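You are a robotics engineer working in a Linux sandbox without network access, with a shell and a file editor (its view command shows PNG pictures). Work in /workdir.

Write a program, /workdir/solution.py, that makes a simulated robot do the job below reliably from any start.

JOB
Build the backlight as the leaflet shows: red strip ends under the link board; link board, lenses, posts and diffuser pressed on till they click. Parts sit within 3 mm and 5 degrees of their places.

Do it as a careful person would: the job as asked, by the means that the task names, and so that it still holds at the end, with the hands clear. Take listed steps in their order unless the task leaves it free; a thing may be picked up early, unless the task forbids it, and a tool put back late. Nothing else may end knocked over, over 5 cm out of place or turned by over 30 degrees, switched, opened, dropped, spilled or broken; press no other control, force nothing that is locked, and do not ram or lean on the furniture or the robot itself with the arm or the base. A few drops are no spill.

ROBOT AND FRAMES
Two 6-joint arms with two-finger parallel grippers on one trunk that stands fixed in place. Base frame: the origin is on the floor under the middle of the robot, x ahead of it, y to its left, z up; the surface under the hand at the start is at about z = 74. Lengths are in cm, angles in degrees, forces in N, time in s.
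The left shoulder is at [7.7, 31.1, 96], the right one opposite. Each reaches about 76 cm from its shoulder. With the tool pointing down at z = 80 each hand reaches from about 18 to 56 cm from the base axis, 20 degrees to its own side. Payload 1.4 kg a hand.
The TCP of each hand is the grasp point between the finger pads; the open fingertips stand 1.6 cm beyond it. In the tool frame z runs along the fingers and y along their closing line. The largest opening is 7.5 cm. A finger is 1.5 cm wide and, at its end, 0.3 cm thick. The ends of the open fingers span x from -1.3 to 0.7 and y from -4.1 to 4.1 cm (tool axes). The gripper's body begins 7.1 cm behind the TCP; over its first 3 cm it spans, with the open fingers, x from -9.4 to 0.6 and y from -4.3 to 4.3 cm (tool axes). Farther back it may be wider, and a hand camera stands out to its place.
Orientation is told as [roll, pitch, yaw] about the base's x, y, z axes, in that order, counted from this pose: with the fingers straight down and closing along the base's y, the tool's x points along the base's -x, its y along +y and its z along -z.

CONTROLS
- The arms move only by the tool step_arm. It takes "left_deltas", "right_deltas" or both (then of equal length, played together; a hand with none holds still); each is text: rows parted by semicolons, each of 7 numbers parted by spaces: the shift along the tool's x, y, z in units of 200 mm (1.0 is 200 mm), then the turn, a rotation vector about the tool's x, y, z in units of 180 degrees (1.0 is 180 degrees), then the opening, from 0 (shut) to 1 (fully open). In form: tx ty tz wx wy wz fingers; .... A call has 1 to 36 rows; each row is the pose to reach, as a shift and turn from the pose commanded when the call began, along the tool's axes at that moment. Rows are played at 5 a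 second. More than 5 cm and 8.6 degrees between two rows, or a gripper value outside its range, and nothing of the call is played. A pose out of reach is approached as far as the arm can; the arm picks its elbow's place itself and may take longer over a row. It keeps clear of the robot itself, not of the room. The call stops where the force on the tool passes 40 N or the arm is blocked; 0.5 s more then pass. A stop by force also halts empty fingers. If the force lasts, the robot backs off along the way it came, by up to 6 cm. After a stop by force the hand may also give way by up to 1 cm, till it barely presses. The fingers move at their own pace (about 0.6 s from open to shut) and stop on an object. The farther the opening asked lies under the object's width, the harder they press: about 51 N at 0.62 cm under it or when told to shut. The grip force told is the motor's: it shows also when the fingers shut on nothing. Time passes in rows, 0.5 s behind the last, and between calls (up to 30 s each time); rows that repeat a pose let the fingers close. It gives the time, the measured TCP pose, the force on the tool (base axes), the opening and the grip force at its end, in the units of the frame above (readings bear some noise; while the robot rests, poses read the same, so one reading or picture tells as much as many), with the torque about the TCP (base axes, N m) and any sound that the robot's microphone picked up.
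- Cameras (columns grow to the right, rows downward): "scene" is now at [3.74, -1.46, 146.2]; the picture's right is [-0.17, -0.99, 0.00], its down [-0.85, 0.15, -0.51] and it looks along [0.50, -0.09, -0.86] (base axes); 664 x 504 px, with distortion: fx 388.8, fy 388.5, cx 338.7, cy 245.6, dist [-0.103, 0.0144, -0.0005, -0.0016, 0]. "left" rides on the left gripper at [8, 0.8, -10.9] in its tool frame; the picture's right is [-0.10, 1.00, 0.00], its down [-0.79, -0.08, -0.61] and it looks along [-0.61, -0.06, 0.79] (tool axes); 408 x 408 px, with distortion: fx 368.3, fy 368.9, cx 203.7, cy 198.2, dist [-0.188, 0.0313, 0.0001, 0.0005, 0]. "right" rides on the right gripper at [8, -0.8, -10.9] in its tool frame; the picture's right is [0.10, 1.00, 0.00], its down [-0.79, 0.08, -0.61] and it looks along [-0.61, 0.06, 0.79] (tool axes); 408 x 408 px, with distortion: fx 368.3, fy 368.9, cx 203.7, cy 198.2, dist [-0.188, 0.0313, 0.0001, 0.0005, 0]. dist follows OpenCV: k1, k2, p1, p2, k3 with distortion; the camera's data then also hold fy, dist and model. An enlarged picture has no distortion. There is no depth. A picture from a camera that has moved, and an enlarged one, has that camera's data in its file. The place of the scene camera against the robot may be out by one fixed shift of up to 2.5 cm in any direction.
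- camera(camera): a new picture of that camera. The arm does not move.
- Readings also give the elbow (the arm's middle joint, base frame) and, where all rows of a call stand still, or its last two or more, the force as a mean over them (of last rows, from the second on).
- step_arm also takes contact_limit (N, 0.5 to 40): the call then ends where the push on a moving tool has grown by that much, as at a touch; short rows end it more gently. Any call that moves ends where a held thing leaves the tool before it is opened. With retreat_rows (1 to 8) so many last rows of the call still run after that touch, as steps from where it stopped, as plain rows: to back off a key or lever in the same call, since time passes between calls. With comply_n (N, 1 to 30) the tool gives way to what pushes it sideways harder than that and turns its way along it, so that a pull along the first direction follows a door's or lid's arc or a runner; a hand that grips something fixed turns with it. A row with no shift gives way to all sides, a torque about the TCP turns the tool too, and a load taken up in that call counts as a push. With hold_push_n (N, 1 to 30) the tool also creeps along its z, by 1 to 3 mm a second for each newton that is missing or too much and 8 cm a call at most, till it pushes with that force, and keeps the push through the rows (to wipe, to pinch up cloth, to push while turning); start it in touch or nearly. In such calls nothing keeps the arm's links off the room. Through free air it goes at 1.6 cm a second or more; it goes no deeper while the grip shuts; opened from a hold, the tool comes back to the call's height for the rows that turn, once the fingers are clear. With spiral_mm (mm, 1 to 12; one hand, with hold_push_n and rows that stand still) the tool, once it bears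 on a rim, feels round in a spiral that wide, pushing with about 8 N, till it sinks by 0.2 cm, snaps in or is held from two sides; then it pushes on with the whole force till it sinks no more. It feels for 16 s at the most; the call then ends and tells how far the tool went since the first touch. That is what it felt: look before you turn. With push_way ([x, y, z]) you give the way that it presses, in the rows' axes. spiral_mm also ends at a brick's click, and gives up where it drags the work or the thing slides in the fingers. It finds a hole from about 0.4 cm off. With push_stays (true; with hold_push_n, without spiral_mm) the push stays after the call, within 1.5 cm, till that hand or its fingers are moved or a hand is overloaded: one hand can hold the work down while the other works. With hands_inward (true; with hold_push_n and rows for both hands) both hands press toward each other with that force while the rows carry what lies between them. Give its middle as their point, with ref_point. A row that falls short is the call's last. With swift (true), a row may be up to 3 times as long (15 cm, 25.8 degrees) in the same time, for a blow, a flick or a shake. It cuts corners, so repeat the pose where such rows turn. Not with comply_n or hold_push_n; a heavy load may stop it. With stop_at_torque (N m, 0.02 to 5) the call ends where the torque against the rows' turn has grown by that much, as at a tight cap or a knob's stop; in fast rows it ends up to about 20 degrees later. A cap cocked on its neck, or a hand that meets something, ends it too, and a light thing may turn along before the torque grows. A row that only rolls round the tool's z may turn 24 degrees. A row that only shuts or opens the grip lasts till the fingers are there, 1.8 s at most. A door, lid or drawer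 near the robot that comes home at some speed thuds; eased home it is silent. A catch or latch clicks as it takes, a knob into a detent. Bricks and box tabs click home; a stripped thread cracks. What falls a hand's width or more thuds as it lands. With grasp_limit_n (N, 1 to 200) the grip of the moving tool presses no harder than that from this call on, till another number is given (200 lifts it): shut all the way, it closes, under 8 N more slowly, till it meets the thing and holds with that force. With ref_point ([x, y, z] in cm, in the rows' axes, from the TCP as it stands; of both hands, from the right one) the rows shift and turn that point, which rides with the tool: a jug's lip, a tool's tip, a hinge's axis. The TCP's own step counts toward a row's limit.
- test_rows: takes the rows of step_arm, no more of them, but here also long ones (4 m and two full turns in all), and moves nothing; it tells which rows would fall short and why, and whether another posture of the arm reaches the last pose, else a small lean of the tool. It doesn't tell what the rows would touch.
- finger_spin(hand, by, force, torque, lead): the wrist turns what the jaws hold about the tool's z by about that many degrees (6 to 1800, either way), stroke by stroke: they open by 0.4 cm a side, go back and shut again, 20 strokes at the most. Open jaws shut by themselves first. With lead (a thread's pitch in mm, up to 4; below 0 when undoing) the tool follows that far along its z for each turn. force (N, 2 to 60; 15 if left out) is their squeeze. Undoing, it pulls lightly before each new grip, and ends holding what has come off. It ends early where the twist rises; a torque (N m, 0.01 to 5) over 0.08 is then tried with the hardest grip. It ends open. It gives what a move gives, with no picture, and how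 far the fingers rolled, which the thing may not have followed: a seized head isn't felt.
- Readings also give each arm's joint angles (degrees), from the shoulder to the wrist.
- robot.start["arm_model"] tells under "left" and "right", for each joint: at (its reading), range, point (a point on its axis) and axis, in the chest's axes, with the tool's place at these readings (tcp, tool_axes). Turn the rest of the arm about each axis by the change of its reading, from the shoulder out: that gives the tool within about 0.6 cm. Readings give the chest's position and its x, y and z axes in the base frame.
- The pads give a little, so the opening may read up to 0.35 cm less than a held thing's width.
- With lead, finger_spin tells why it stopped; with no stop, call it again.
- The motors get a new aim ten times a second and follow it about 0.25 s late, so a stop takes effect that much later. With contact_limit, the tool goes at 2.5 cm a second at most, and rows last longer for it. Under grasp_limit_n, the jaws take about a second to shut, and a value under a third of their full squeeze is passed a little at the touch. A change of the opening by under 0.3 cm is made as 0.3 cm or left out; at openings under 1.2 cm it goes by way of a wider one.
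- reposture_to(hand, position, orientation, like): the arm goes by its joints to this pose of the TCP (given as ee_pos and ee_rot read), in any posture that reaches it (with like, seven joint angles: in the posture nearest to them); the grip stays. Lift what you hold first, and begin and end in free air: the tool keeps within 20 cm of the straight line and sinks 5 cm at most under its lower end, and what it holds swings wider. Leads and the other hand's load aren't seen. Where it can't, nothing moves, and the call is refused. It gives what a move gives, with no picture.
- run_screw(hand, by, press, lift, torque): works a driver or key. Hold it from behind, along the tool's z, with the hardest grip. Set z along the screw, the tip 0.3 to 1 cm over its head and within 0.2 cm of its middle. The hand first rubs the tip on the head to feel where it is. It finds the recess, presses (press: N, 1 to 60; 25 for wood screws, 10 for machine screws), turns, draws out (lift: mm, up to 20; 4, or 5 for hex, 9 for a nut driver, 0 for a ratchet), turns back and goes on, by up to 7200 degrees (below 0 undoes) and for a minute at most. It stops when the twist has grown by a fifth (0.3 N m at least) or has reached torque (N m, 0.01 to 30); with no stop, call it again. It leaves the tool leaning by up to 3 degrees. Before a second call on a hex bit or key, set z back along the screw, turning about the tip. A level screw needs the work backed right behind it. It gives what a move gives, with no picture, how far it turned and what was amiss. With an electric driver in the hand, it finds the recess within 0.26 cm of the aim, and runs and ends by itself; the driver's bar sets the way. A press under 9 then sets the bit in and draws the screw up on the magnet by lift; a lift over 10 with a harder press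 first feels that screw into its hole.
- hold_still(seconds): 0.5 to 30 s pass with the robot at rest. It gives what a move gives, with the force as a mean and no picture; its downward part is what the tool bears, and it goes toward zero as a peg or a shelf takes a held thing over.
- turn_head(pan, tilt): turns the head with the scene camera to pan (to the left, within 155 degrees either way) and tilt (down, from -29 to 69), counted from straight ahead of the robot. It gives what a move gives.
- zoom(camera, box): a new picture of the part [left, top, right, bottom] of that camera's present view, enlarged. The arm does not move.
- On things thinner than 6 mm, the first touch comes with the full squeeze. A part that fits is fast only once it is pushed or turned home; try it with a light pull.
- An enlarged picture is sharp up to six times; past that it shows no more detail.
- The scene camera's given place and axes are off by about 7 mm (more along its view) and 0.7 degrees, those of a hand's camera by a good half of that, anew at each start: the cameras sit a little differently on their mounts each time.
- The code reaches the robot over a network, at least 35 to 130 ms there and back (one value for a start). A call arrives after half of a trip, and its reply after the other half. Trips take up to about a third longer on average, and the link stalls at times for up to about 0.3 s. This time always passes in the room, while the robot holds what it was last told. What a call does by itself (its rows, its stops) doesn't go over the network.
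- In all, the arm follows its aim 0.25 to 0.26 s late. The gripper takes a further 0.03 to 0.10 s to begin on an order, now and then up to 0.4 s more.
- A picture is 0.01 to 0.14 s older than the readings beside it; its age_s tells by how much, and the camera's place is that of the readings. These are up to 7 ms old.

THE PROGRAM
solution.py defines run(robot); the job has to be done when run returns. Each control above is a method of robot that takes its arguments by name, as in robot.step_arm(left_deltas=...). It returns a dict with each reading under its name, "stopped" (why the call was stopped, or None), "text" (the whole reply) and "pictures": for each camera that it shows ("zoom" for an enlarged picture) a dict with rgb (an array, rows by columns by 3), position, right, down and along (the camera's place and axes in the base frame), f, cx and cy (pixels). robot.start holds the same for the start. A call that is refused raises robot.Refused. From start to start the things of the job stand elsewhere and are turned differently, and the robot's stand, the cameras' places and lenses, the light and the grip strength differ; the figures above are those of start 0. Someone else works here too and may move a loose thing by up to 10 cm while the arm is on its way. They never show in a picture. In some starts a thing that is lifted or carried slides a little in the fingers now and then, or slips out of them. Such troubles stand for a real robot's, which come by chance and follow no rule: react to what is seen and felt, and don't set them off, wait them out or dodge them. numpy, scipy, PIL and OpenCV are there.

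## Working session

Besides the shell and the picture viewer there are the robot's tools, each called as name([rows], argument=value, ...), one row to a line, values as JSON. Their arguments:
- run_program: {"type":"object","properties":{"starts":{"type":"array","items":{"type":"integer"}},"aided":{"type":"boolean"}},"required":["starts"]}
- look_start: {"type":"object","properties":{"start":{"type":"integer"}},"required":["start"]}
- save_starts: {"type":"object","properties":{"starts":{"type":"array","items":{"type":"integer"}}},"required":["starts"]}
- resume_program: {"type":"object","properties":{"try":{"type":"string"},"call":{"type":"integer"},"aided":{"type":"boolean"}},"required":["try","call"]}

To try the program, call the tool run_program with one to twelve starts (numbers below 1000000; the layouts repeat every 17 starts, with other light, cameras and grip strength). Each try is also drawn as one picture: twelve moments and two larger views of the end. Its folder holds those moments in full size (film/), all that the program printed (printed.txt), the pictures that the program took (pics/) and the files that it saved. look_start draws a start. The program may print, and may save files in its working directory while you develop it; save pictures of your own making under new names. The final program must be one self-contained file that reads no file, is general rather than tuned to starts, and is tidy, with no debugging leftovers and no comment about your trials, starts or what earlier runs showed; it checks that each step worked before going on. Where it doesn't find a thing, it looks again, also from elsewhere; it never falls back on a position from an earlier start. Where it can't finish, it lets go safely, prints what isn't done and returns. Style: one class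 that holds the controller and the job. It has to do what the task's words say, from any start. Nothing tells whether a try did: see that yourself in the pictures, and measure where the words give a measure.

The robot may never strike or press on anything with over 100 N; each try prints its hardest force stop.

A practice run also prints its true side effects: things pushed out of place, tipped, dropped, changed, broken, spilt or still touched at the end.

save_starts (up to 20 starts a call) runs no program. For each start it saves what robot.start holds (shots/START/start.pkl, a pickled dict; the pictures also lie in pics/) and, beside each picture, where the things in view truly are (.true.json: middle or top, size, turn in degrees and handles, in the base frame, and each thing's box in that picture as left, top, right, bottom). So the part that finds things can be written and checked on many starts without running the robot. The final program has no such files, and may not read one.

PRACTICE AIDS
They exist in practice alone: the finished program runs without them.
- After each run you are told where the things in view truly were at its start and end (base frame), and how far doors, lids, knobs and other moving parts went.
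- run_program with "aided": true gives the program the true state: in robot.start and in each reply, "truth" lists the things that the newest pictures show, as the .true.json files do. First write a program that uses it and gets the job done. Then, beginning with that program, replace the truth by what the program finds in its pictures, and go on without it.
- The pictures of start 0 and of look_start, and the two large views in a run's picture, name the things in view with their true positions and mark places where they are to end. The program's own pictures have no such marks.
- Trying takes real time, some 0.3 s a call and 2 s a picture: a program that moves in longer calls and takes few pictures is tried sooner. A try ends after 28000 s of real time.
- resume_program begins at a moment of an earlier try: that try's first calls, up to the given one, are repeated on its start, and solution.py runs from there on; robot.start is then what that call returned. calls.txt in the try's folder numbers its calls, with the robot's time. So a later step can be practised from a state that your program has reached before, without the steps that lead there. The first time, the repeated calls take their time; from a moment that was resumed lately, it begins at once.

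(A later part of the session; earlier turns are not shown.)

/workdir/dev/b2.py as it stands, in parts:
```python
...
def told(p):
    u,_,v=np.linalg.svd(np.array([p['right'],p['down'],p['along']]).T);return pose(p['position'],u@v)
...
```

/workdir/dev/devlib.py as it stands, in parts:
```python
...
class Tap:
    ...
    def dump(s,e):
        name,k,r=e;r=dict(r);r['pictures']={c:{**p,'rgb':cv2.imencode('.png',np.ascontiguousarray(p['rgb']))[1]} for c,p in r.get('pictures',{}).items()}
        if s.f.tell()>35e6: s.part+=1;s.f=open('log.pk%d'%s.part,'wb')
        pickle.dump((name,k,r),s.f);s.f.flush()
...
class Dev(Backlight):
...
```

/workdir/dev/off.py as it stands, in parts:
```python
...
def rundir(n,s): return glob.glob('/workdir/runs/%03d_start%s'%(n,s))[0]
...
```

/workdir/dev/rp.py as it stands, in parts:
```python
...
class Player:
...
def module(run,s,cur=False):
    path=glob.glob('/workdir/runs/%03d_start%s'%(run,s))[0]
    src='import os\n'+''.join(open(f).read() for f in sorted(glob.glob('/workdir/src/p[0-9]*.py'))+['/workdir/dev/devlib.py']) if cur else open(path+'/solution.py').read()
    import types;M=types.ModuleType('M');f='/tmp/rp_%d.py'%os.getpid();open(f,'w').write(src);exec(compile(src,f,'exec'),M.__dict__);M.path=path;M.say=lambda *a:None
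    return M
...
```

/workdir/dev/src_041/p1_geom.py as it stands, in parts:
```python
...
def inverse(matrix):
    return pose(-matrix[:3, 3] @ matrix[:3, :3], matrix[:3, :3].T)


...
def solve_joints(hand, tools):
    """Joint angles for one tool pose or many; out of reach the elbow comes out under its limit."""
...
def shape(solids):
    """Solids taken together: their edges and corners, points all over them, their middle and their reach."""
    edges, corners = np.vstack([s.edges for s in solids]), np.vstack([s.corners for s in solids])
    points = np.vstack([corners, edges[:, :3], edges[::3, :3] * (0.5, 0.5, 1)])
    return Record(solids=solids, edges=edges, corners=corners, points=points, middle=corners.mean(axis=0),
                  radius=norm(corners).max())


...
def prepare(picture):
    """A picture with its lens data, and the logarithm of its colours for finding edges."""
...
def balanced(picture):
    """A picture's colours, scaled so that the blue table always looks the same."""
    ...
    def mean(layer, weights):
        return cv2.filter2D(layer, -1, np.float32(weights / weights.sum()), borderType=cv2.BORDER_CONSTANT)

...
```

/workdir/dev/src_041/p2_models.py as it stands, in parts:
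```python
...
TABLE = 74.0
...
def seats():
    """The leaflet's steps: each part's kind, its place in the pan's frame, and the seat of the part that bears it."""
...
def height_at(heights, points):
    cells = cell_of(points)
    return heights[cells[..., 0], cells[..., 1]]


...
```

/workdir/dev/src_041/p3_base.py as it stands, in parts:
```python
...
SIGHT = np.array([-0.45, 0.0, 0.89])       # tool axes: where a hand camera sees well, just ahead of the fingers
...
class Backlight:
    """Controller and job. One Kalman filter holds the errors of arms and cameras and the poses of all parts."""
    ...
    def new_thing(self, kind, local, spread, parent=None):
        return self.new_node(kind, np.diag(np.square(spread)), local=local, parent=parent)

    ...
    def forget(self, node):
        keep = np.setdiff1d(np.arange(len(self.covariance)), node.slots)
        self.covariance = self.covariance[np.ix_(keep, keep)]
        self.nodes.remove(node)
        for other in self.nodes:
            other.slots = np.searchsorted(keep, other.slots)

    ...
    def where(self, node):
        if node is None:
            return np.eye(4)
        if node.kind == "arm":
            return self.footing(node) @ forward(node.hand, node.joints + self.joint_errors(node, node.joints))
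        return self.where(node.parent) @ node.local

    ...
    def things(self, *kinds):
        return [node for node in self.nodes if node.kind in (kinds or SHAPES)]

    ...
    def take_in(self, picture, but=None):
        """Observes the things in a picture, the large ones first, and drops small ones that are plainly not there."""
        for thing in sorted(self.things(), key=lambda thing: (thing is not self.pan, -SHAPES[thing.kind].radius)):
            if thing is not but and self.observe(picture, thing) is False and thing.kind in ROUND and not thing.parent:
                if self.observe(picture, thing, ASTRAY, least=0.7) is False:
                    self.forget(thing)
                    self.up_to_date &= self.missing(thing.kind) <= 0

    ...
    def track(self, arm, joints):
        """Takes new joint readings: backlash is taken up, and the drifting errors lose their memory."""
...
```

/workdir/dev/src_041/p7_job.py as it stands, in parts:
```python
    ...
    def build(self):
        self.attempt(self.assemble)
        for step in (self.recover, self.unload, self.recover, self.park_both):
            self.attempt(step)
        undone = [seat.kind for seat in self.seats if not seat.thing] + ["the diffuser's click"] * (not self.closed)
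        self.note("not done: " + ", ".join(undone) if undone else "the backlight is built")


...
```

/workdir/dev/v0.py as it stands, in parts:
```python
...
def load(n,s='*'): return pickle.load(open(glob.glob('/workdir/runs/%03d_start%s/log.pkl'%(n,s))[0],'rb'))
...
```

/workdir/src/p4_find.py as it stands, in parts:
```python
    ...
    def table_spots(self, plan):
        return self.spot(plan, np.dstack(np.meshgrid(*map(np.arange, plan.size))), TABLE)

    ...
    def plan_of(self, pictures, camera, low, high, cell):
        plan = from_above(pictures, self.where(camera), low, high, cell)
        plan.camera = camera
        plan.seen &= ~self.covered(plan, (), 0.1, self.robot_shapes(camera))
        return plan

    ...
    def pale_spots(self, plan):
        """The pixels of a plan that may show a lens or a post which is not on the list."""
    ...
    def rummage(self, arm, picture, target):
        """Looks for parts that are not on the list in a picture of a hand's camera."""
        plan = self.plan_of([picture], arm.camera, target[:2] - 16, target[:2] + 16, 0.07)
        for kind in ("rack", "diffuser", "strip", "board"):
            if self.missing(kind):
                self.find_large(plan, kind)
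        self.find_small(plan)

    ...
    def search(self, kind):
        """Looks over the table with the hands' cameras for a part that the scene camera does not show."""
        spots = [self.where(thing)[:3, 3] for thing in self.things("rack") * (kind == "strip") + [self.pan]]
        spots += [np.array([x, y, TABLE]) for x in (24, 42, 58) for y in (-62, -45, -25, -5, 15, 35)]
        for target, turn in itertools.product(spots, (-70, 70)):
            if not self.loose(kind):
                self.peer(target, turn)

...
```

```bash
cd /workdir; cp dev/solution_041.py solution.py; for s in 143 8; do echo == $s; grep -n "SURVEY" runs/043_start$s/dev.txt; awk '$2>=98 && $2<=175' runs/043_start$s/dev.txt | grep -v "strip\|peak" | cut -c1-140 | head -40; grep camera runs/043_start$s/calls.txt | awk '$2>98' | head -12 | tr '\n' ';'; done
```

```text
== 143
1:9 8 SURVEY moved True {}
2:29 71 SURVEY moved False {}
8:51 99 SURVEY moved False {'post': 1}
51 99 SURVEY moved False {'post': 1}
57 118 blot 0.65 2.38
57 118 guess post [25.57 -54.93 74.65] 90.00 0.21
57 118 guess post [23.78 -53.66 74.66] 90.00 0.26
57 118 guess post [24.81 -54.30 74.00] 0.00 0.22
57 118 guess lens [24.64 -54.30 74.00] 0.00 0.16
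57 118 guess lens [24.62 -54.30 75.05] 180.00 0.06
57 118 guess lens [25.07 -53.85 74.90] 90.00 0.15
57 118 guess lens [24.43 -54.75 74.90] 90.00 0.26
74 164 blot 0.84 4.00
74 164 guess post [15.78 23.84 74.66] 90.00 0.26
74 164 guess post [14.93 21.82 74.65] 90.00 0.23
74 164 guess post [15.59 22.90 74.00] 0.00 0.24
74 164 guess lens [15.30 22.81 74.00] 0.00 0.23
74 164 guess lens [15.27 22.80 75.05] 180.00 0.13
74 164 guess lens [14.98 23.08 74.90] 90.00 0.22
74 164 guess lens [16.00 22.65 74.90] 90.00 0.23
74 164 blot 0.67 3.69
74 164 guess post [15.05 21.64 74.66] 90.00 0.23
74 164 guess post [15.01 19.45 74.65] 90.00 0.45
74 164 guess post [15.27 20.66 74.00] 0.00 0.29
74 164 guess lens [14.98 20.52 74.00] 0.00 0.27
74 164 guess lens [14.94 20.50 75.05] 180.00 0.16
74 164 guess lens [14.61 20.62 74.90] 90.00 0.17
74 164 guess lens [15.72 20.60 74.90] 90.00 0.13
74 164 blot 0.63 1.64
74 164 guess lens [18.96 26.39 74.00] 0.00 0.40
74 164 guess lens [18.94 26.39 75.05] 180.00 0.00
74 164 guess lens [18.55 26.28 74.90] 90.00 0.31
74 164 guess lens [19.63 26.51 74.90] 90.00 0.27
74 164 guess post [18.77 27.46 74.66] 90.00 0.39
74 164 guess post [19.22 25.32 74.65] 90.00 0.64
74 164 guess post [19.17 26.40 74.00] 0.00 0.41
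53 105.4 s camera;55 110.8 s camera;57 118.5 s camera;59 124.1 s camera;61 128.9 s camera;63 134.3 s camera;65 138.3 s camera;67 143.8 s camera;69 148.2 s camera;71 153.6 s camera;74 164.2 s camera;76 171.4 s camera;== 8
1:9 6 SURVEY moved True {}
11:29 67 SURVEY moved False {}
20:54 103 SURVEY moved False {}
54 103 blot 0.77 3.09
54 103 guess post [29.96 -64.47 74.66] 90.00 0.68
54 103 guess post [31.47 -66.06 74.65] 90.00 0.91
54 103 SURVEY moved False {}
56 108 blot 1.00 10.81
56 108 blot 0.95 7.45
56 108 guess post [43.03 -17.18 75.79] 115.71 0.56
56 108 guess post [43.08 -17.21 76.03] 114.28 0.47
56 108 guess post [42.87 -16.96 75.67] 113.83 0.34
56 108 guess post [41.43 -18.47 75.08] 81.66 0.27
56 108 guess post [41.38 -18.43 75.12] 83.15 0.24
56 108 guess post [41.43 -18.48 75.48] 87.72 0.32
56 108 guess post [41.42 -18.48 75.09] 85.17 0.23
56 108 guess post [42.24 -16.87 75.08] 50.11 0.43
56 108 guess post [42.25 -16.89 75.36] 50.09 0.30
56 108 guess post [42.20 -17.70 74.44] 0.12 0.24
56 108 guess lens [42.18 -17.42 74.87] 28.37 0.13
56 108 guess lens [42.20 -17.31 75.08] 43.45 0.30
56 108 guess lens [42.18 -17.48 74.78] 21.77 0.17
56 108 guess lens [42.16 -18.01 75.65] 143.02 0.34
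56 108 guess lens [42.16 -17.84 75.59] 162.42 0.12
56 108 guess lens [41.75 -17.52 75.82] 120.11 0.20
56 108 guess lens [41.78 -17.49 76.04] 115.07 0.25
56 108 guess lens [41.78 -17.31 75.38] 89.98 0.43
56 108 guess lens [42.59 -18.08 75.46] 92.28 0.59
56 108 guess lens [42.69 -17.92 75.61] 67.12 0.63
56 108 guess lens [42.59 -18.06 75.34] 90.09 0.11
56 108 blot 0.94 6.44
56 108 guess lens [45.23 -16.85 75.01] 37.97 0.34
56 108 guess lens [45.21 -16.78 75.27] 50.57 0.34
56 108 guess lens [45.26 -16.95 74.83] 24.54 0.32
56 108 guess lens [45.33 -17.55 75.68] 137.13 0.32
56 108 guess lens [45.39 -17.61 75.85] 128.28 0.77
56 108 guess lens [45.23 -16.87 76.20] 140.95 0.32
56 108 guess lens [45.39 -16.86 76.11] 137.85 0.30
56 108 guess lens [45.19 -16.87 76.32] 139.53 0.34
56 108 guess lens [45.22 -16.63 75.35] 89.99 0.60
56 108 guess lens [45.33 -17.60 75.28] 45.98 0.69
56 108 guess lens [45.28 -17.61 75.29] 46.88 0.68
56 108 guess lens [45.32 -17.59 75.40] 42.09 0.63
56 108.4 s camera;58 119.1 s camera;60 132.7 s camera;62 138.2 s camera;64 143.1 s camera;66 148.4 s camera;68 152.5 s camera;70 158.1 s camera;72 162.6 s camera;74 168.2 s camera;77 179.2 s camera;79 184.9 s camera;
```

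```bash
cd /workdir/dev; python3 pv.py 4 330 43:143:57,59,61,63 43:8:60,62,64,66; grep -n "imwrite" mont.py; grep "^6[02] " ../runs/043_start8/dev.txt | head -30; grep -n "def balanced" -A14 ../src/p1_geom.py; grep -n "^def prepare" -A22 ../src/p1_geom.py
```

```text
12:    cv2.imwrite(out,M)
60 133 blot 0.78 2.97
60 133 blot 0.74 2.29
60 133 blot 0.64 1.85
60 133 blot 0.62 1.79
62 138 blot 0.96 5.82
62 138 blot 0.61 2.00
424:def balanced(picture):
425-    """A picture's colours, scaled so that the blue table always looks the same."""
426-    red, green, blue = picture.rgb[::4, ::4].reshape(-1, 3).T
427-    table = (blue > 1.22 * green) & (green > 1.3 * red) & (blue > 70)
428-    if table.mean() < 0.04:
429-        return picture.rgb
430-    colour = np.median([red[table], green[table], blue[table]], axis=1)
431-    return picture.rgb * np.float32(110 / colour[1] * ((0.64, 1, 1.39) / (colour / colour[1])) ** 0.6)
432-
433-
434-def from_above(pictures, camera, low, high, cell):
435-    """Pictures of one camera, redrawn as if it looked straight down: a plan of the table between two corners."""
436-    axes = np.diag([1.0, -1.0, -1.0])
437-    size = np.ceil((np.array(high) - low) / cell).astype(int)
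438-    columns, rows = np.meshgrid(np.arange(size[0]), np.arange(size[1]))
255:def prepare(picture):
256-    """A picture with its lens data, and the logarithm of its colours for finding edges."""
257-    axes = np.array([picture["right"], picture["down"], picture["along"]], float).T
258-    u, _, v = np.linalg.svd(axes)
259-    rgb = np.asarray(picture["rgb"], np.float32)
260-    smooth = cv2.GaussianBlur(rgb, (0, 0), 0.6) + 40
261-    seen = np.pad(np.ones(np.array(rgb.shape[:2]) - 8, bool), 4)
262-    return Record(rgb=rgb, smooth=smooth, tone=np.log(smooth), seen=seen, told=pose(picture["position"], u @ v),
263-                  focal=np.array([picture["f"], picture.get("fy", picture["f"])]),
264-                  centre=np.array([picture["cx"], picture["cy"]]), size=np.array(rgb.shape[1::-1]),
265-                  dist=np.array(picture.get("dist", np.zeros(5)), float))
266-
267-
268-def project(picture, points):
269-    """Pixels of points given in the camera's frame."""
270-    limit = 1.2 if picture.dist.any() else 8
271-    flat = np.clip(points[..., :2] / np.maximum(points[..., 2:], 0.1), -limit, limit)
272-    x, y = flat[..., 0], flat[..., 1]
273-    k1, k2, p1, p2, _ = picture.dist
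274-    r2 = x * x + y * y
275-    gain = 1 + k1 * r2 + k2 * r2 * r2
276-    bent = np.stack([x * gain + 2 * p1 * x * y + p2 * (r2 + 2 * x * x),
277-                     y * gain + p1 * (r2 + 2 * y * y) + 2 * p2 * x * y], axis=-1)
```

```bash
cd /workdir/dev; head -6 mont.py; cat > kedge.py <<'E'
from rp import *
import time
def go(s,calls,cur=False):
    M=module(43,s);ims=[]
    class T(M.Dev):
        def find_small(b,plan):
            if b.robot._r.n in calls if hasattr(b.robot,'_r') else b.robot.n in calls:
                im=np.clip(plan.rgb,0,255).astype(np.uint8)[...,::-1].copy();ov=im.copy()
                ov[~plan.seen]=(0,0,120);ov[M.height_at(b.beyond,b.table_spots(plan))&plan.seen]=(0,160,160);ov[b.pale_spots(plan)>0]=(0,255,0)
                ims.extend([im,cv2.addWeighted(im,.5,ov,.5,0)])
                pickle.dump(None,open('/tmp/x','wb'))
            M.Dev.find_small(b,plan)
    b=T(Player(M.path,max(calls)))
    try: b.build()
    except (End,M.TimeUp): pass
    return ims
if __name__=='__main__':
    s=sys.argv[1];ims=go(s,eval(sys.argv[2]));cv2.imwrite(f'/tmp/e{s}.png',np.hstack([cv2.resize(i,(330,330)) for i in ims]))
E
(timeout 200 python3 kedge.py 143 "(57,59)" & timeout 200 python3 kedge.py 8 "(60,62)"; wait); python3 -c "
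import cv2,numpy as np,re
m=cv2.imread(re.search(r\"out='([^']*)'\",open('mont.py').read())[1]);a=[m]+[cv2.imread('/tmp/e%s.png'%s) for s in (143,8)]
cv2.imwrite('/tmp/e.png',np.vstack([cv2.resize(x,(1320,x.shape[0])) for x in a]))"
```

```text
import sys,glob,numpy as np,cv2
def mont(files,out='/tmp/a.png',cols=4,size=None):
    ims=[cv2.imread(f) if isinstance(f,str) else f for f in files]
    if size: ims=[cv2.resize(i,None,fx=size/max(i.shape[:2]),fy=size/max(i.shape[:2]),interpolation=cv2.INTER_AREA if size<max(i.shape[:2]) else cv2.INTER_CUBIC) for i in ims]
    H=max(i.shape[0] for i in ims);W=max(i.shape[1] for i in ims)
    rows=(len(ims)+cols-1)//cols
Traceback (most recent call last):
  File "/workdir/dev/kedge.py", line 18, in <module>
    s=sys.argv[1];ims=go(s,eval(sys.argv[2]));cv2.imwrite(f'/tmp/e{s}.png',np.hstack([cv2.resize(i,(330,330)) for i in ims]))
                      ~~^^^^^^^^^^^^^^^^^^^^^
  File "/workdir/dev/kedge.py", line 14, in go
    try: b.build()
         ~~~~~~~^^
  File "/tmp/rp_11665.py", line 2291, in build
    self.attempt(self.assemble)
    ~~~~~~~~~~~~^^^^^^^^^^^^^^^
  File "/tmp/rp_11665.py", line 977, in attempt
    step(*arguments)
    ~~~~^^^^^^^^^^^^
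  File "/tmp/rp_11665.py", line 2396, in assemble
    s.persist("finding the things", lambda: s.oriented, s.get_bearings)
    ~~~~~~~~~^^^^^^^^^^^^^^^^^^^^^^^^^^^^^^^^^^^^^^^^^^^^^^^^^^^^^^^^^^
  File "/tmp/rp_11665.py", line 2224, in persist
    if not self.attempt(step, *arguments):
           ~~~~~~~~~~~~^^^^^^^^^^^^^^^^^^
  File "/tmp/rp_11665.py", line 977, in attempt
    step(*arguments)
    ~~~~^^^^^^^^^^^^
  File "/tmp/rp_11665.py", line 2158, in get_bearings
    self.survey()
    ~~~~~~~~~~~^^
  File "/tmp/rp_11665.py", line 2358, in survey
    r=Backlight.survey(s);s.log('SURVEY moved',r,{k:s.missing(k) for k in COUNT if s.missing(k)});return r
  File "/tmp/rp_11665.py", line 1588, in survey
    self.find_small(plan)
    ~~~~~~~~~~~~~~~^^^^^^
  File "/workdir/dev/kedge.py", line 7, in find_small
    if b.robot._r.n in calls if hasattr(b.robot,'_r') else b.robot.n in calls:
       ^^^^^^^^^^^^
AttributeError: 'function' object has no attribute 'n'
Traceback (most recent call last):
  File "/workdir/dev/kedge.py", line 18, in <module>
    s=sys.argv[1];ims=go(s,eval(sys.argv[2]));cv2.imwrite(f'/tmp/e{s}.png',np.hstack([cv2.resize(i,(330,330)) for i in ims]))
                      ~~^^^^^^^^^^^^^^^^^^^^^
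  File "/workdir/dev/kedge.py", line 14, in go
    try: b.build()
         ~~~~~~~^^
  File "/tmp/rp_11664.py", line 2291, in build
    self.attempt(self.assemble)
    ~~~~~~~~~~~~^^^^^^^^^^^^^^^
  File "/tmp/rp_11664.py", line 977, in attempt
    step(*arguments)
    ~~~~^^^^^^^^^^^^
  File "/tmp/rp_11664.py", line 2396, in assemble
    s.persist("finding the things", lambda: s.oriented, s.get_bearings)
    ~~~~~~~~~^^^^^^^^^^^^^^^^^^^^^^^^^^^^^^^^^^^^^^^^^^^^^^^^^^^^^^^^^^
  File "/tmp/rp_11664.py", line 2224, in persist
    if not self.attempt(step, *arguments):
           ~~~~~~~~~~~~^^^^^^^^^^^^^^^^^^
  File "/tmp/rp_11664.py", line 977, in attempt
    step(*arguments)
    ~~~~^^^^^^^^^^^^
  File "/tmp/rp_11664.py", line 2158, in get_bearings
    self.survey()
    ~~~~~~~~~~~^^
  File "/tmp/rp_11664.py", line 2358, in survey
    r=Backlight.survey(s);s.log('SURVEY moved',r,{k:s.missing(k) for k in COUNT if s.missing(k)});return r
  File "/tmp/rp_11664.py", line 1588, in survey
    self.find_small(plan)
    ~~~~~~~~~~~~~~~^^^^^^
  File "/workdir/dev/kedge.py", line 7, in find_small
    if b.robot._r.n in calls if hasattr(b.robot,'_r') else b.robot.n in calls:
       ^^^^^^^^^^^^
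AttributeError: 'function' object has no attribute 'n'
[ WARN:0@0.034] global loadsave.cpp:275 findDecoder imread_('/tmp/e143.png'): can't open/read file: check file path/integrity
[ WARN:0@0.034] global loadsave.cpp:275 findDecoder imread_('/tmp/e8.png'): can't open/read file: check file path/integrity
Traceback (most recent call last):
  File "<string>", line 4, in <module>
    cv2.imwrite('/tmp/e.png',np.vstack([cv2.resize(x,(1320,x.shape[0])) for x in a]))
                                                           ^^^^^^^
AttributeError: 'NoneType' object has no attribute 'shape'
```

View /tmp/e.png

```text
The path /tmp/e.png does not exist. Please provide a valid path.
```

```bash
cd /workdir/dev; sed -i "s/if b.robot._r.n in calls if hasattr(b.robot,'_r') else b.robot.n in calls:/if b.robot.n in calls:/; /pickle.dump(None/d" kedge.py
(timeout 200 python3 kedge.py 143 "(57,59)" 2>&1 | tail -3 & timeout 200 python3 kedge.py 8 "(60,62)" 2>&1 | tail -3; wait); python3 -c "
import cv2,numpy as np
a=[cv2.imread('/tmp/a.png')]+[cv2.imread('/tmp/e%s.png'%s) for s in (143,8)]
cv2.imwrite('/tmp/e.png',np.vstack([cv2.resize(x,(1320,x.shape[0])) for x in a]))"
```

```text
t 99.3 scene camera finds it: False [[38.0, 18.9, 75.2], [23.1, -55.3, 74.6]]
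t 102.6 scene camera finds it: True [[29.1, -64.8, 74.6], [62.9, 15.0, 74.6], [68.1, 24.4, 74.6]]
```

View /tmp/e.png

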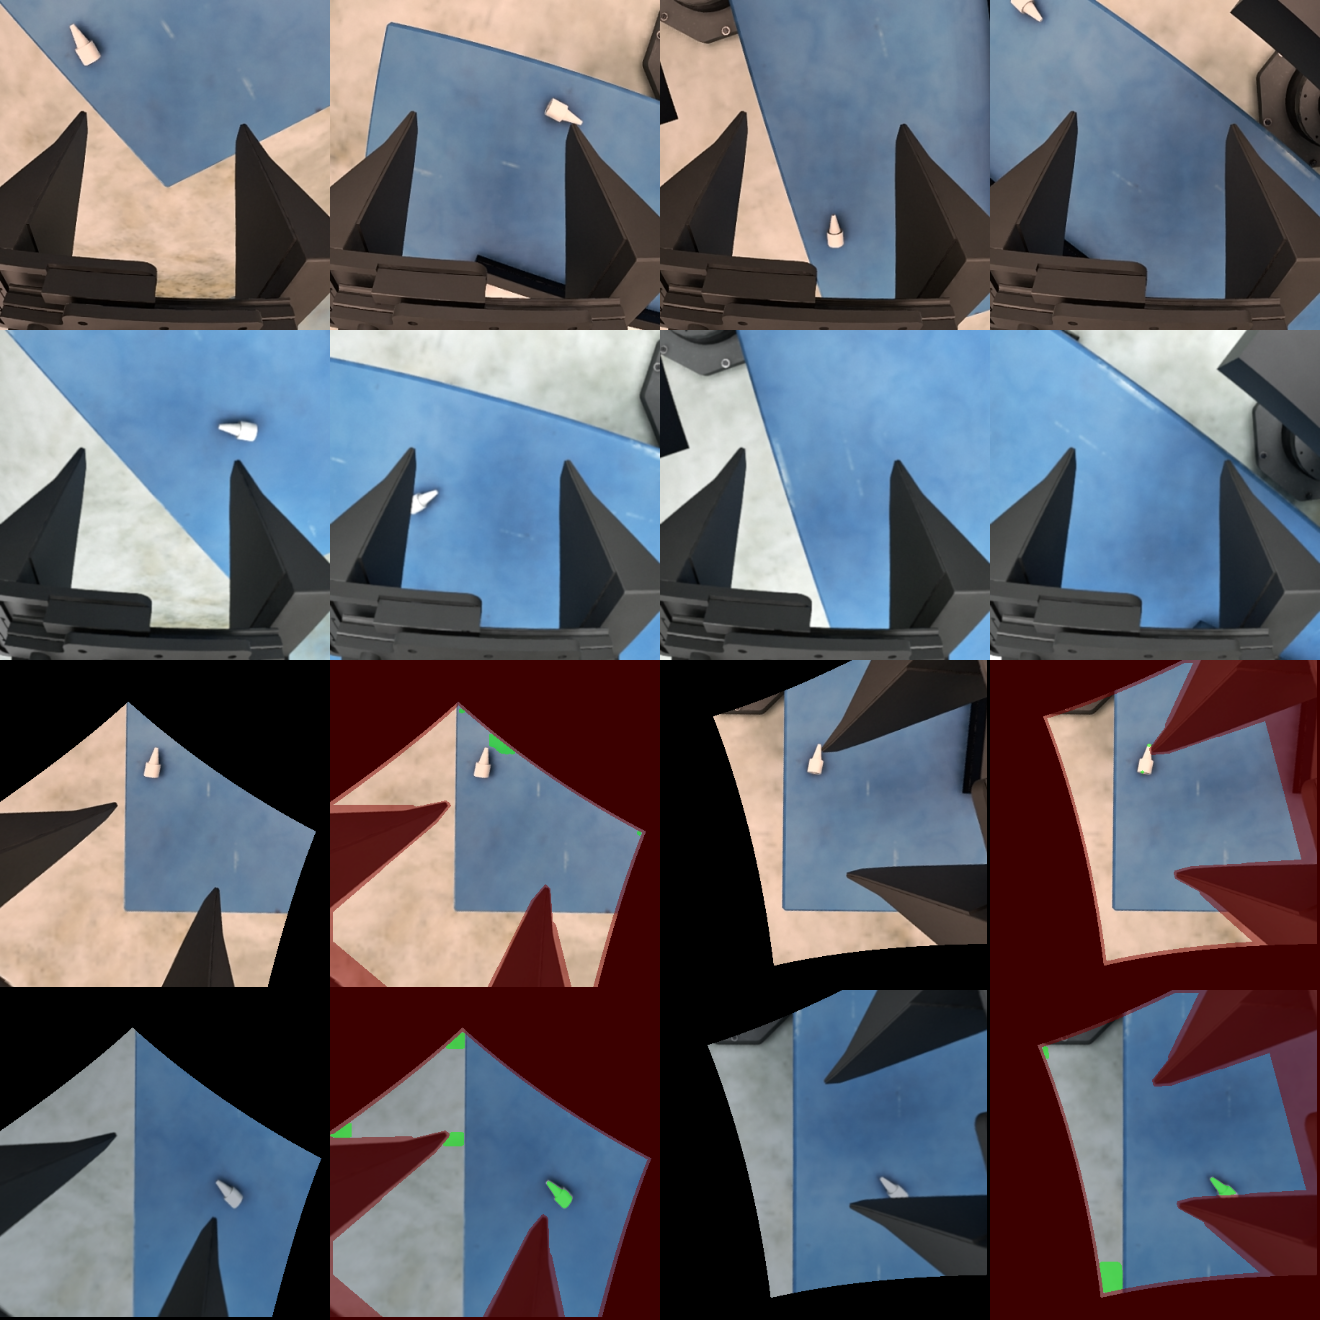

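```bash
cd /workdir/dev; awk '$1>=56 && $1<=60' ../runs/043_start8/dev.txt | awk '$3=="guess" && $NF>0.66 || $3!="guess"' | cut -c1-100 | head -30; cat > kcast.py <<'E'
from off import *
import json
np.set_printoptions(precision=2,suppress=True)
def rat(c): return np.array([c[0]/c[1],c[2]/c[1]])
for d in sorted(glob.glob('/workdir/runs/04[13]_start*')+glob.glob('/workdir/runs/038_start*')):
    for hand in ('left','right'):
        fs=sorted(glob.glob(d+f'/pics/*_{hand}.png'))
        if len(fs)<4: continue
        s=cv2.imread(fs[0])[...,::-1].astype(np.float32);body=s[-25:].reshape(-1,3).mean(0)
        out=[];out2=[]
        for f in fs[1:4]:
            im=cv2.imread(f)[...,::-1].astype(np.float32)
            patch=lambda x:np.median(x[40:130,150:260].reshape(-1,3),axis=0)
            out.append(rat(patch(balanced(Record(rgb=im)))));out2.append(rat(patch(balanced(Record(rgb=im*np.float32(body[1]/body))))))
        print(d[-12:],hand[0],'body',body.round(0),rat(body),'pan now',np.median(out,axis=0),'pan by body',np.median(out2,axis=0))
E
python3 kcast.py
```

```text
56 108 blot 1.00 10.81
56 108 blot 0.95 7.45
56 108 blot 0.94 6.44
56 108 guess lens [45.39 -17.61 75.85] 128.28 0.77
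56 108 guess lens [45.33 -17.60 75.28] 45.98 0.69
56 108 guess lens [45.28 -17.61 75.29] 46.88 0.68
56 108 blot 0.88 4.41
56 108 blot 0.87 4.83
56 108 blot 0.80 4.95
56 108 blot 0.59 2.38
56 108 guess post [43.45 -17.79 75.54] 87.68 0.68
58 119    obs False post 160 [43.80 -17.01 75.64] 0.38 75 s16
58 119    obs False post 160 [43.80 -17.01 75.64] 0.58 53 s11
58 119    obs False lens 109 [45.64 -16.70 75.99] 0.42 38 s9
58 119 blot 1.00 12.02
58 119 blot 1.00 12.02
58 119 blot 1.00 11.76
58 119 blot 1.00 10.83
58 119 blot 1.00 10.68
58 119 blot 0.98 8.73
58 119 blot 0.98 8.31
58 119 blot 0.98 7.92
58 119 guess lens [40.89 -25.27 75.97] 90.08 0.72
58 119 blot 0.96 7.39
58 119 blot 0.95 7.49
58 119 blot 0.89 5.68
58 119 blot 0.88 4.56
58 119 blot 0.87 5.39
58 119 blot 0.86 4.90
58 119 blot 0.80 4.35
038_start131 l body [50. 54. 54.] [0.93 1.  ] pan now [0.93 1.02] pan by body [0.96 1.02]
038_start131 r body [39. 40. 41.] [0.96 1.01] pan now [0.94 1.02] pan by body [0.96 1.02]
038_start132 l body [40. 42. 40.] [0.95 0.94] pan now [0.95 1.02] pan by body [0.97 1.05]
038_start132 r body [61. 63. 60.] [0.97 0.96] pan now [0.96 1.02] pan by body [0.97 1.03]
038_start133 l body [45. 46. 46.] [0.98 0.98] pan now [0.95 1.02] pan by body [0.95 1.02]
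038_start133 r body [52. 56. 56.] [0.94 1.  ] pan now [0.95 1.01] pan by body [0.99 1.  ]
038_start134 l body [64. 68. 68.] [0.94 1.  ] pan now [0.93 1.23] pan by body [0.95 1.23]
038_start134 r body [54. 53. 51.] [1.01 0.95] pan now [0.7  1.35] pan by body [0.7  1.37]
038_start135 l body [47. 48. 48.] [0.97 0.99] pan now [0.95 1.  ] pan by body [0.96 1.01]
038_start135 r body [53. 55. 54.] [0.96 0.99] pan now [0.95 1.  ] pan by body [0.97 1.  ]
038_start136 l body [42. 43. 42.] [0.97 0.99] pan now [0.98 1.02] pan by body [0.99 1.02]
038_start136 r body [46. 48. 46.] [0.96 0.97] pan now [0.96 1.  ] pan by body [0.97 1.02]
038_start137 l body [71. 75. 74.] [0.95 0.99] pan now [0.93 1.01] pan by body [0.95 1.02]
038_start137 r body [55. 56. 54.] [0.99 0.97] pan now [0.96 0.98] pan by body [0.97 0.99]
038_start138 l body [44. 44. 41.] [1.01 0.93] pan now [0.98 1.  ] pan by body [0.98 1.03]
038_start138 r body [63. 64. 62.] [0.98 0.97] pan now [0.95 1.  ] pan by body [0.96 1.02]
038_start139 l body [46. 46. 45.] [0.98 0.96] pan now [0.94 1.03] pan by body [0.94 1.04]
038_start139 r body [49. 53. 54.] [0.93 1.03] pan now [0.95 1.01] pan by body [0.97 0.99]
038_start140 l body [65. 65. 60.] [1.   0.93] pan now [0.94 1.  ] pan by body [0.94 1.03]
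038_start140 r body [67. 67. 62.] [1.   0.92] pan now [0.93 1.01] pan by body [0.93 1.04]
038_start141 l body [55. 56. 54.] [0.98 0.96] pan now [0.94 1.01] pan by body [0.95 1.02]
038_start141 r body [56. 60. 59.] [0.93 0.99] pan now [0.95 0.99] pan by body [0.98 0.99]
038_start142 l body [46. 51. 52.] [0.9  1.02] pan now [0.91 1.02] pan by body [0.98 1.  ]
038_start142 r body [76. 77. 77.] [0.99 0.99] pan now [0.97 1.  ] pan by body [0.98 1.  ]
041_start143 l body [53. 54. 53.] [0.99 0.97] pan now [0.96 1.01] pan by body [0.96 1.02]
041_start143 r body [61. 50. 43.] [1.22 0.86] pan now [1.15 0.9 ] pan by body [0.95 1.02]
041_start144 l body [63. 68. 68.] [0.94 1.  ] pan now [0.94 1.01] pan by body [0.97 1.01]
041_start144 r body [57. 62. 62.] [0.91 1.01] pan now [0.91 1.  ] pan by body [0.95 1.  ]
041_start145 l body [49. 50. 46.] [1.   0.93] pan now [0.94 1.03] pan by body [0.94 1.05]
041_start145 r body [88. 90. 87.] [0.98 0.98] pan now [0.95 1.02] pan by body [0.96 1.03]
041_start146 l body [46. 47. 44.] [0.98 0.95] pan now [0.96 1.01] pan by body [0.97 1.03]
041_start146 r body [35. 36. 34.] [0.98 0.96] pan now [0.97 0.98] pan by body [0.98 1.  ]
041_start147 l body [67. 67. 62.] [1.01 0.93] pan now [0.95 1.01] pan by body [0.94 1.04]
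041_start147 r body [47. 42. 37.] [1.11 0.87] pan now [0.99 0.96] pan by body [0.93 1.02]
041_start148 l body [57. 59. 57.] [0.96 0.96] pan now [0.92 1.02] pan by body [0.93 1.04]
041_start148 r body [75. 78. 77.] [0.96 0.98] pan now [0.93 1.  ] pan by body [0.95 1.01]
041_start149 l body [96. 87. 74.] [1.11 0.85] pan now [0.96 1.01] pan by body [0.92 1.08]
041_start149 r body [53. 54. 52.] [0.98 0.96] pan now [0.95 1.01] pan by body [0.96 1.03]
041_start150 l body [45. 45. 41.] [1.   0.91] pan now [0.95 0.98] pan by body [0.95 1.03]
041_start150 r body [55. 56. 53.] [0.99 0.95] pan now [0.96 0.98] pan by body [0.97 1.  ]
041_start151 l body [61. 62. 60.] [0.98 0.96] pan now [0.94 1.  ] pan by body [0.94 1.02]
041_start151 r body [64. 63. 60.] [1.01 0.94] pan now [0.97 0.99] pan by body [0.97 1.02]
041_start152 l body [46. 50. 49.] [0.92 0.97] pan now [0.95 1.01] pan by body [0.99 1.02]
041_start152 r body [64. 67. 66.] [0.94 0.97] pan now [0.95 1.  ] pan by body [0.97 1.01]
041_start153 l body [41. 43. 41.] [0.95 0.94] pan now [0.95 1.01] pan by body [0.97 1.04]
041_start153 r body [90. 91. 88.] [0.99 0.97] pan now [0.96 1.02] pan by body [0.97 1.03]
041_start154 l body [73. 73. 70.] [1.   0.96] pan now [0.95 1.  ] pan by body [0.95 1.03]
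041_start154 r body [51. 53. 52.] [0.97 0.98] pan now [0.95 1.  ] pan by body [0.96 1.01]
043_start143 l body [53. 54. 53.] [0.99 0.97] pan now [0.95 1.01] pan by body [0.96 1.02]
043_start143 r body [61. 50. 43.] [1.22 0.86] pan now [1.14 0.9 ] pan by body [0.95 1.02]
s/043_start7 l body [58. 61. 62.] [0.94 1.  ] pan now [0.93 1.02] pan by body [0.95 1.02]
s/043_start7 r body [43. 45. 45.] [0.96 1.  ] pan now [0.96 1.01] pan by body [0.97 1.01]
s/043_start8 l body [57. 59. 58.] [0.95 0.98] pan now [0.95 1.03] pan by body [0.97 1.04]
s/043_start8 r body [83. 84. 82.] [0.99 0.98] pan now [0.96 1.01] pan by body [0.96 1.02]
```

```bash
cd /workdir; python3 - <<'E'
p='src/p4_find.py';s=open(p).read()
old='''        plan = self.plan_of([picture], arm.camera, target[:2] - 16, target[:2] + 16, 0.07)
'''
new='''        grey = arm.lens.rgb[-25:].mean(axis=(0, 1))    # the gripper's body tells the camera's colour cast
        neutral = Record(**{**vars(picture), "rgb": picture.rgb * grey[1] / grey})
        plan = self.plan_of([neutral], arm.camera, target[:2] - 16, target[:2] + 16, 0.07)
'''
assert s.count(old)==1;open(p,'w').write(s.replace(old,new))
E
grep -n "Record *=\|class Record\|as Record" src/*.py; cd dev; cat > kedge2.py <<'E'
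from rp import *
s=sys.argv[1];upto=int(sys.argv[2])
M=module(43,s,True);exec(open('/workdir/dev/xedge.py').read(),M.__dict__)
class T(M.Dev):
    def rummage(b,arm,picture,target):
        before=list(b.things());M.Dev.rummage(b,arm,picture,target)
        new=[t for t in b.things() if not any(t is o for o in before)]
        print(s,b.robot.n,arm.hand,target[:2].round(0),[(t.kind,b.where(t)[:3,3].round(1)) for t in new],flush=True)
        if getattr(b,'staged',False):
            for t in new: b.forget(t)
b=T(Player(M.path,upto))
try: b.build()
except (End,M.TimeUp): pass
E
(timeout 240 python3 kedge2.py 143 133 > /tmp/k143.txt 2>&1 & timeout 240 python3 kedge2.py 8 100 > /tmp/k8.txt 2>&1; wait); cut -c1-220 /tmp/k143.txt /tmp/k8.txt
```

```text
src/p1_geom.py:8:from types import SimpleNamespace as Record
t 99.3 scene camera finds it: False [[38.0, 18.9, 75.2], [23.1, -55.3, 74.6]]
143 53 right [ 47. -11.] [('lens', array([ 42.8, -11.9,  75.8])), ('post', array([42.7, -8.8, 75.1])), ('lens', array([43.3, -9.3, 75.7])), ('post', array([42.4, -7.2, 75.7]))]
143 55 right [ 47. -11.] [('lens', array([ 42.9, -12.8,  75.9])), ('post', array([ 43.4, -13.1,  75.5])), ('lens', array([ 44.2, -15.1,  76.1])), ('post', array([ 52.4, -16.6,  74.9]))]
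143 57 right [ 24. -62.] [('post', array([ 22.9, -57.2,  74.6]))]
143 59 right [ 24. -62.] [('post', array([ 22.9, -57. ,  74.6]))]
143 61 right [ 24. -45.] [('post', array([ 22.9, -57.2,  74.6]))]
143 63 right [ 24. -45.] []
143 65 right [ 24. -25.] []
143 67 right [ 24. -25.] []
143 69 right [24. -5.] []
143 71 right [24. -5.] []
143 74 left [24. 15.] []
143 76 left [24. 15.] []
143 78 left [24. 35.] []
143 80 left [24. 35.] []
143 83 right [ 42. -62.] []
143 85 right [ 42. -62.] []
143 87 right [ 42. -45.] []
143 89 right [ 42. -45.] []
143 91 right [ 42. -25.] []
143 93 right [ 42. -25.] [('post', array([ 45.4, -22.9,  75.5]))]
143 95 right [42. -5.] [('lens', array([41.1, -2.9, 75.8])), ('post', array([40.8, -1. , 74.7]))]
143 97 right [42. -5.] [('lens', array([ 43.3, -10.7,  76. ])), ('lens', array([42.9, -8.7, 76.1]))]
143 100 left [42. 15.] []
143 102 left [42. 15.] []
143 104 left [42. 35.] []
143 106 left [42. 35.] []
143 109 right [ 58. -62.] []
143 111 right [ 58. -62.] []
143 113 right [ 58. -45.] []
143 115 right [ 58. -45.] []
143 117 right [ 58. -25.] []
143 119 right [ 58. -25.] [('lens', array([ 45.3, -22.4,  75.4])), ('lens', array([ 44.9, -19.9,  75.5])), ('post', array([ 45. , -22.8,  75.1])), ('post', array([ 44.6, -20.5,  75.2]))]
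143 121 right [58. -5.] []
143 123 right [58. -5.] []
143 126 left [58. 15.] []
143 128 left [58. 15.] []
143 130 left [58. 35.] []
t 102.6 scene camera finds it: True [[29.1, -64.8, 74.6], [62.9, 15.0, 74.6], [68.1, 24.4, 74.6]]
8 56 right [ 48. -20.] [('lens', array([ 45.6, -16.7,  76. ])), ('post', array([ 43.8, -17. ,  75.7]))]
8 58 right [ 48. -20.] [('post', array([ 37. , -25.2,  75.9])), ('lens', array([ 46., -24.,  76.])), ('lens', array([ 38.8, -25.5,  75.7])), ('post', array([ 48.9, -24.2,  75.7]))]
8 60 right [ 24. -62.] [('post', array([ 31.1, -66.2,  74.6]))]
8 62 right [ 24. -62.] [('post', array([ 31.2, -66.1,  74.7]))]
8 64 right [ 24. -45.] []
8 66 right [ 24. -45.] []
8 68 right [ 24. -25.] [('post', array([ 36.3, -21.9,  75.9]))]
8 70 right [ 24. -25.] [('post', array([ 35.8, -25.3,  74.9]))]
8 72 right [24. -5.] []
8 74 right [24. -5.] []
8 77 left [24. 15.] []
8 79 left [24. 15.] []
8 81 left [24. 35.] []
8 83 left [24. 35.] []
8 86 right [ 42. -62.] []
8 88 right [ 42. -62.] []
8 90 right [ 42. -45.] []
8 92 right [ 42. -45.] []
8 94 right [ 42. -25.] []
8 96 right [ 42. -25.] [('lens', array([ 40.6, -25.5,  75.6])), ('lens', array([ 44.3, -24.5,  76.5]))]
8 98 right [42. -5.] []
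8 100 right [42. -5.] []
```

```bash
cd /workdir/dev; cat > kedge3.py <<'E'
from rp import *
import json
M=module(43,'143',True);exec(open('/workdir/dev/xedge.py').read(),M.__dict__)
b=M.Dev(Player(M.path,51))
try: b.build()
except (End,M.TimeUp): pass
for t in b.things('strip','board','lens','post'): b.forget(t)
for seat in b.seats[:13]: seat.thing=b.new_thing(seat.kind,seat.local.copy(),[.02]*6,b.pan)
print([s.kind for s in b.seats if not s.thing]);b.staged=False
import copy
state=dict(vars(b));state.pop('robot');state.pop('numbers');state.pop('rolls')
pickle.dump(state,open('/tmp/state143.pk','wb'))
E
timeout 100 python3 kedge3.py; cat > kedge4.py <<'E'
from off import *
import json
class R: n=99;truth=[]
b=Backlight.__new__(Backlight);vars(b).update(pickle.load(open('/tmp/state143.pk','rb')));b.numbers=itertools.count(5000);b.robot=R
logs=[];b.log=lambda *w:logs.append(w)
d=rundir(41,143);ims=[]
fs=[f for f in sorted(glob.glob(d+'/pics/*t.json')) if 746<int(f.split('/')[-1][:3])<int(sys.argv[1])]
for f in fs:
    hand='left' if 'left' in f else 'right';arm=b.arms[hand];j=json.load(open(f));j['rgb']=cv2.imread(f[:-4]+'png')[...,::-1].copy();p=prepare(j)
    b.track(arm,solve_joints(hand,p.told@inverse(arm.mount)));b.reply[hand+'_width']=7.5;p.camera,p.turned=arm.camera,np.eye(4)
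    T=b.where(arm);eye=b.where(arm.camera)[:3,3];ray=T[:3,:3]@SIGHT;target=eye+ray*(TABLE-eye[2])/ray[2]
    b.take_in(p);before=list(b.things());logs.clear();b.rummage(arm,p,target)
    new=[t for t in b.things() if not any(t is o for o in before)]
    print(f.split('/')[-1],target[:2].round(0),[(t.kind,b.where(t)[:3,3].round(1)) for t in new],'blots',sum(w[0]=='blot' for w in logs),'best',[round(w[-1],2) for w in logs if w[0]=='guess' and w[-1]>.6],flush=True)
    for t in new: b.forget(t)
E
timeout 150 python3 kedge4.py 900
```

```text
t 99.3 scene camera finds it: False [[38.0, 18.9, 75.2], [23.1, -55.3, 74.6]]
['post', 'diffuser']
747_right.json [ 48. -11.] [('post', array([ 42.6, -10.3,  76. ]))] blots 9 best [np.float64(0.62), np.float64(0.66), np.float64(0.64), np.float64(0.65), np.float64(0.6)]
749_right.json [ 47. -11.] [] blots 15 best []
751_right.json [ 24. -46.] [] blots 4 best [np.float64(0.61)]
753_right.json [ 24. -45.] [] blots 1 best []
755_right.json [ 24. -25.] [] blots 1 best []
758_right.json [ 24. -25.] [] blots 1 best []
760_right.json [24. -5.] [] blots 0 best []
762_right.json [24. -5.] [] blots 0 best []
765_left.json [24. 15.] [] blots 4 best [np.float64(0.61)]
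767_left.json [24. 15.] [] blots 0 best []
769_left.json [24. 35.] [] blots 2 best []
771_left.json [24. 35.] [] blots 2 best []
774_right.json [ 42. -46.] [] blots 0 best []
776_right.json [ 42. -45.] [] blots 0 best []
778_right.json [ 42. -25.] [] blots 0 best []
781_right.json [ 42. -25.] [('post', array([ 44.8, -23.4,  75.4]))] blots 4 best [np.float64(0.66)]
783_right.json [42. -5.] [('post', array([ 47.5, -13. ,  74.4]))] blots 8 best [np.float64(0.84)]
785_right.json [42. -5.] [] blots 8 best []
788_left.json [42. 15.] [] blots 0 best []
790_left.json [42. 15.] [] blots 0 best []
792_left.json [42. 35.] [] blots 0 best []
794_left.json [42. 35.] [] blots 0 best []
797_right.json [ 58. -45.] [] blots 0 best []
799_right.json [ 58. -45.] [] blots 0 best []
801_right.json [ 58. -25.] [] blots 0 best []
804_right.json [ 57. -25.] [] blots 6 best [np.float64(0.6), np.float64(0.63), np.float64(0.61), np.float64(0.61)]
806_right.json [58. -5.] [] blots 5 best []
808_right.json [58. -5.] [] blots 11 best []
811_left.json [58. 15.] [] blots 0 best []
813_left.json [58. 15.] [] blots 0 best []
815_left.json [58. 35.] [] blots 0 best []
817_left.json [58. 35.] [] blots 0 best []
828_right.json [ 47. -11.] [] blots 9 best [np.float64(0.61), np.float64(0.61)]
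830_right.json [ 47. -11.] [('post', array([ 39.4, -14.9,  75.3]))] blots 13 best [np.float64(0.66), np.float64(0.74)]
833_right.json [ 24. -45.] [('post', array([ 24.2, -56.5,  74.6]))] blots 4 best [np.float64(0.77)]
835_right.json [ 24. -45.] [] blots 1 best []
837_right.json [ 24. -25.] [] blots 0 best []
839_right.json [ 24. -24.] [] blots 1 best []
841_right.json [24. -5.] [] blots 0 best []
843_right.json [24. -5.] [] blots 0 best []
846_left.json [24. 15.] [] blots 4 best []
848_left.json [24. 15.] [] blots 0 best []
850_left.json [24. 35.] [] blots 3 best []
852_left.json [24. 35.] [] blots 2 best []
855_right.json [ 42. -46.] [] blots 0 best []
857_right.json [ 42. -45.] [] blots 0 best []
860_right.json [ 42. -25.] [] blots 0 best []
862_right.json [ 42. -25.] [('post', array([ 44.5, -23.5,  76.3]))] blots 3 best [np.float64(0.68), np.float64(0.69), np.float64(0.65)]
864_right.json [42. -5.] [] blots 8 best []
866_right.json [42. -5.] [('post', array([ 43.4, -11.2,  75.1]))] blots 9 best [np.float64(0.74)]
869_left.json [42. 15.] [] blots 0 best []
871_left.json [42. 15.] [] blots 0 best []
873_left.json [42. 35.] [] blots 0 best []
875_left.json [42. 35.] [] blots 0 best []
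878_right.json [ 58. -46.] [] blots 0 best []
880_right.json [ 58. -45.] [] blots 0 best []
882_right.json [ 58. -25.] [] blots 0 best []
884_right.json [ 57. -25.] [('post', array([ 45.1, -23.3,  75.6]))] blots 6 best [np.float64(0.61), np.float64(0.68), np.float64(0.66)]
887_right.json [59. -5.] [] blots 5 best []
889_right.json [58. -5.] [] blots 14 best [np.float64(0.63)]
892_left.json [58. 15.] [] blots 0 best []
894_left.json [58. 15.] [] blots 0 best []
896_left.json [58. 35.] [] blots 0 best []
898_left.json [58. 35.] [] blots 0 best []
```

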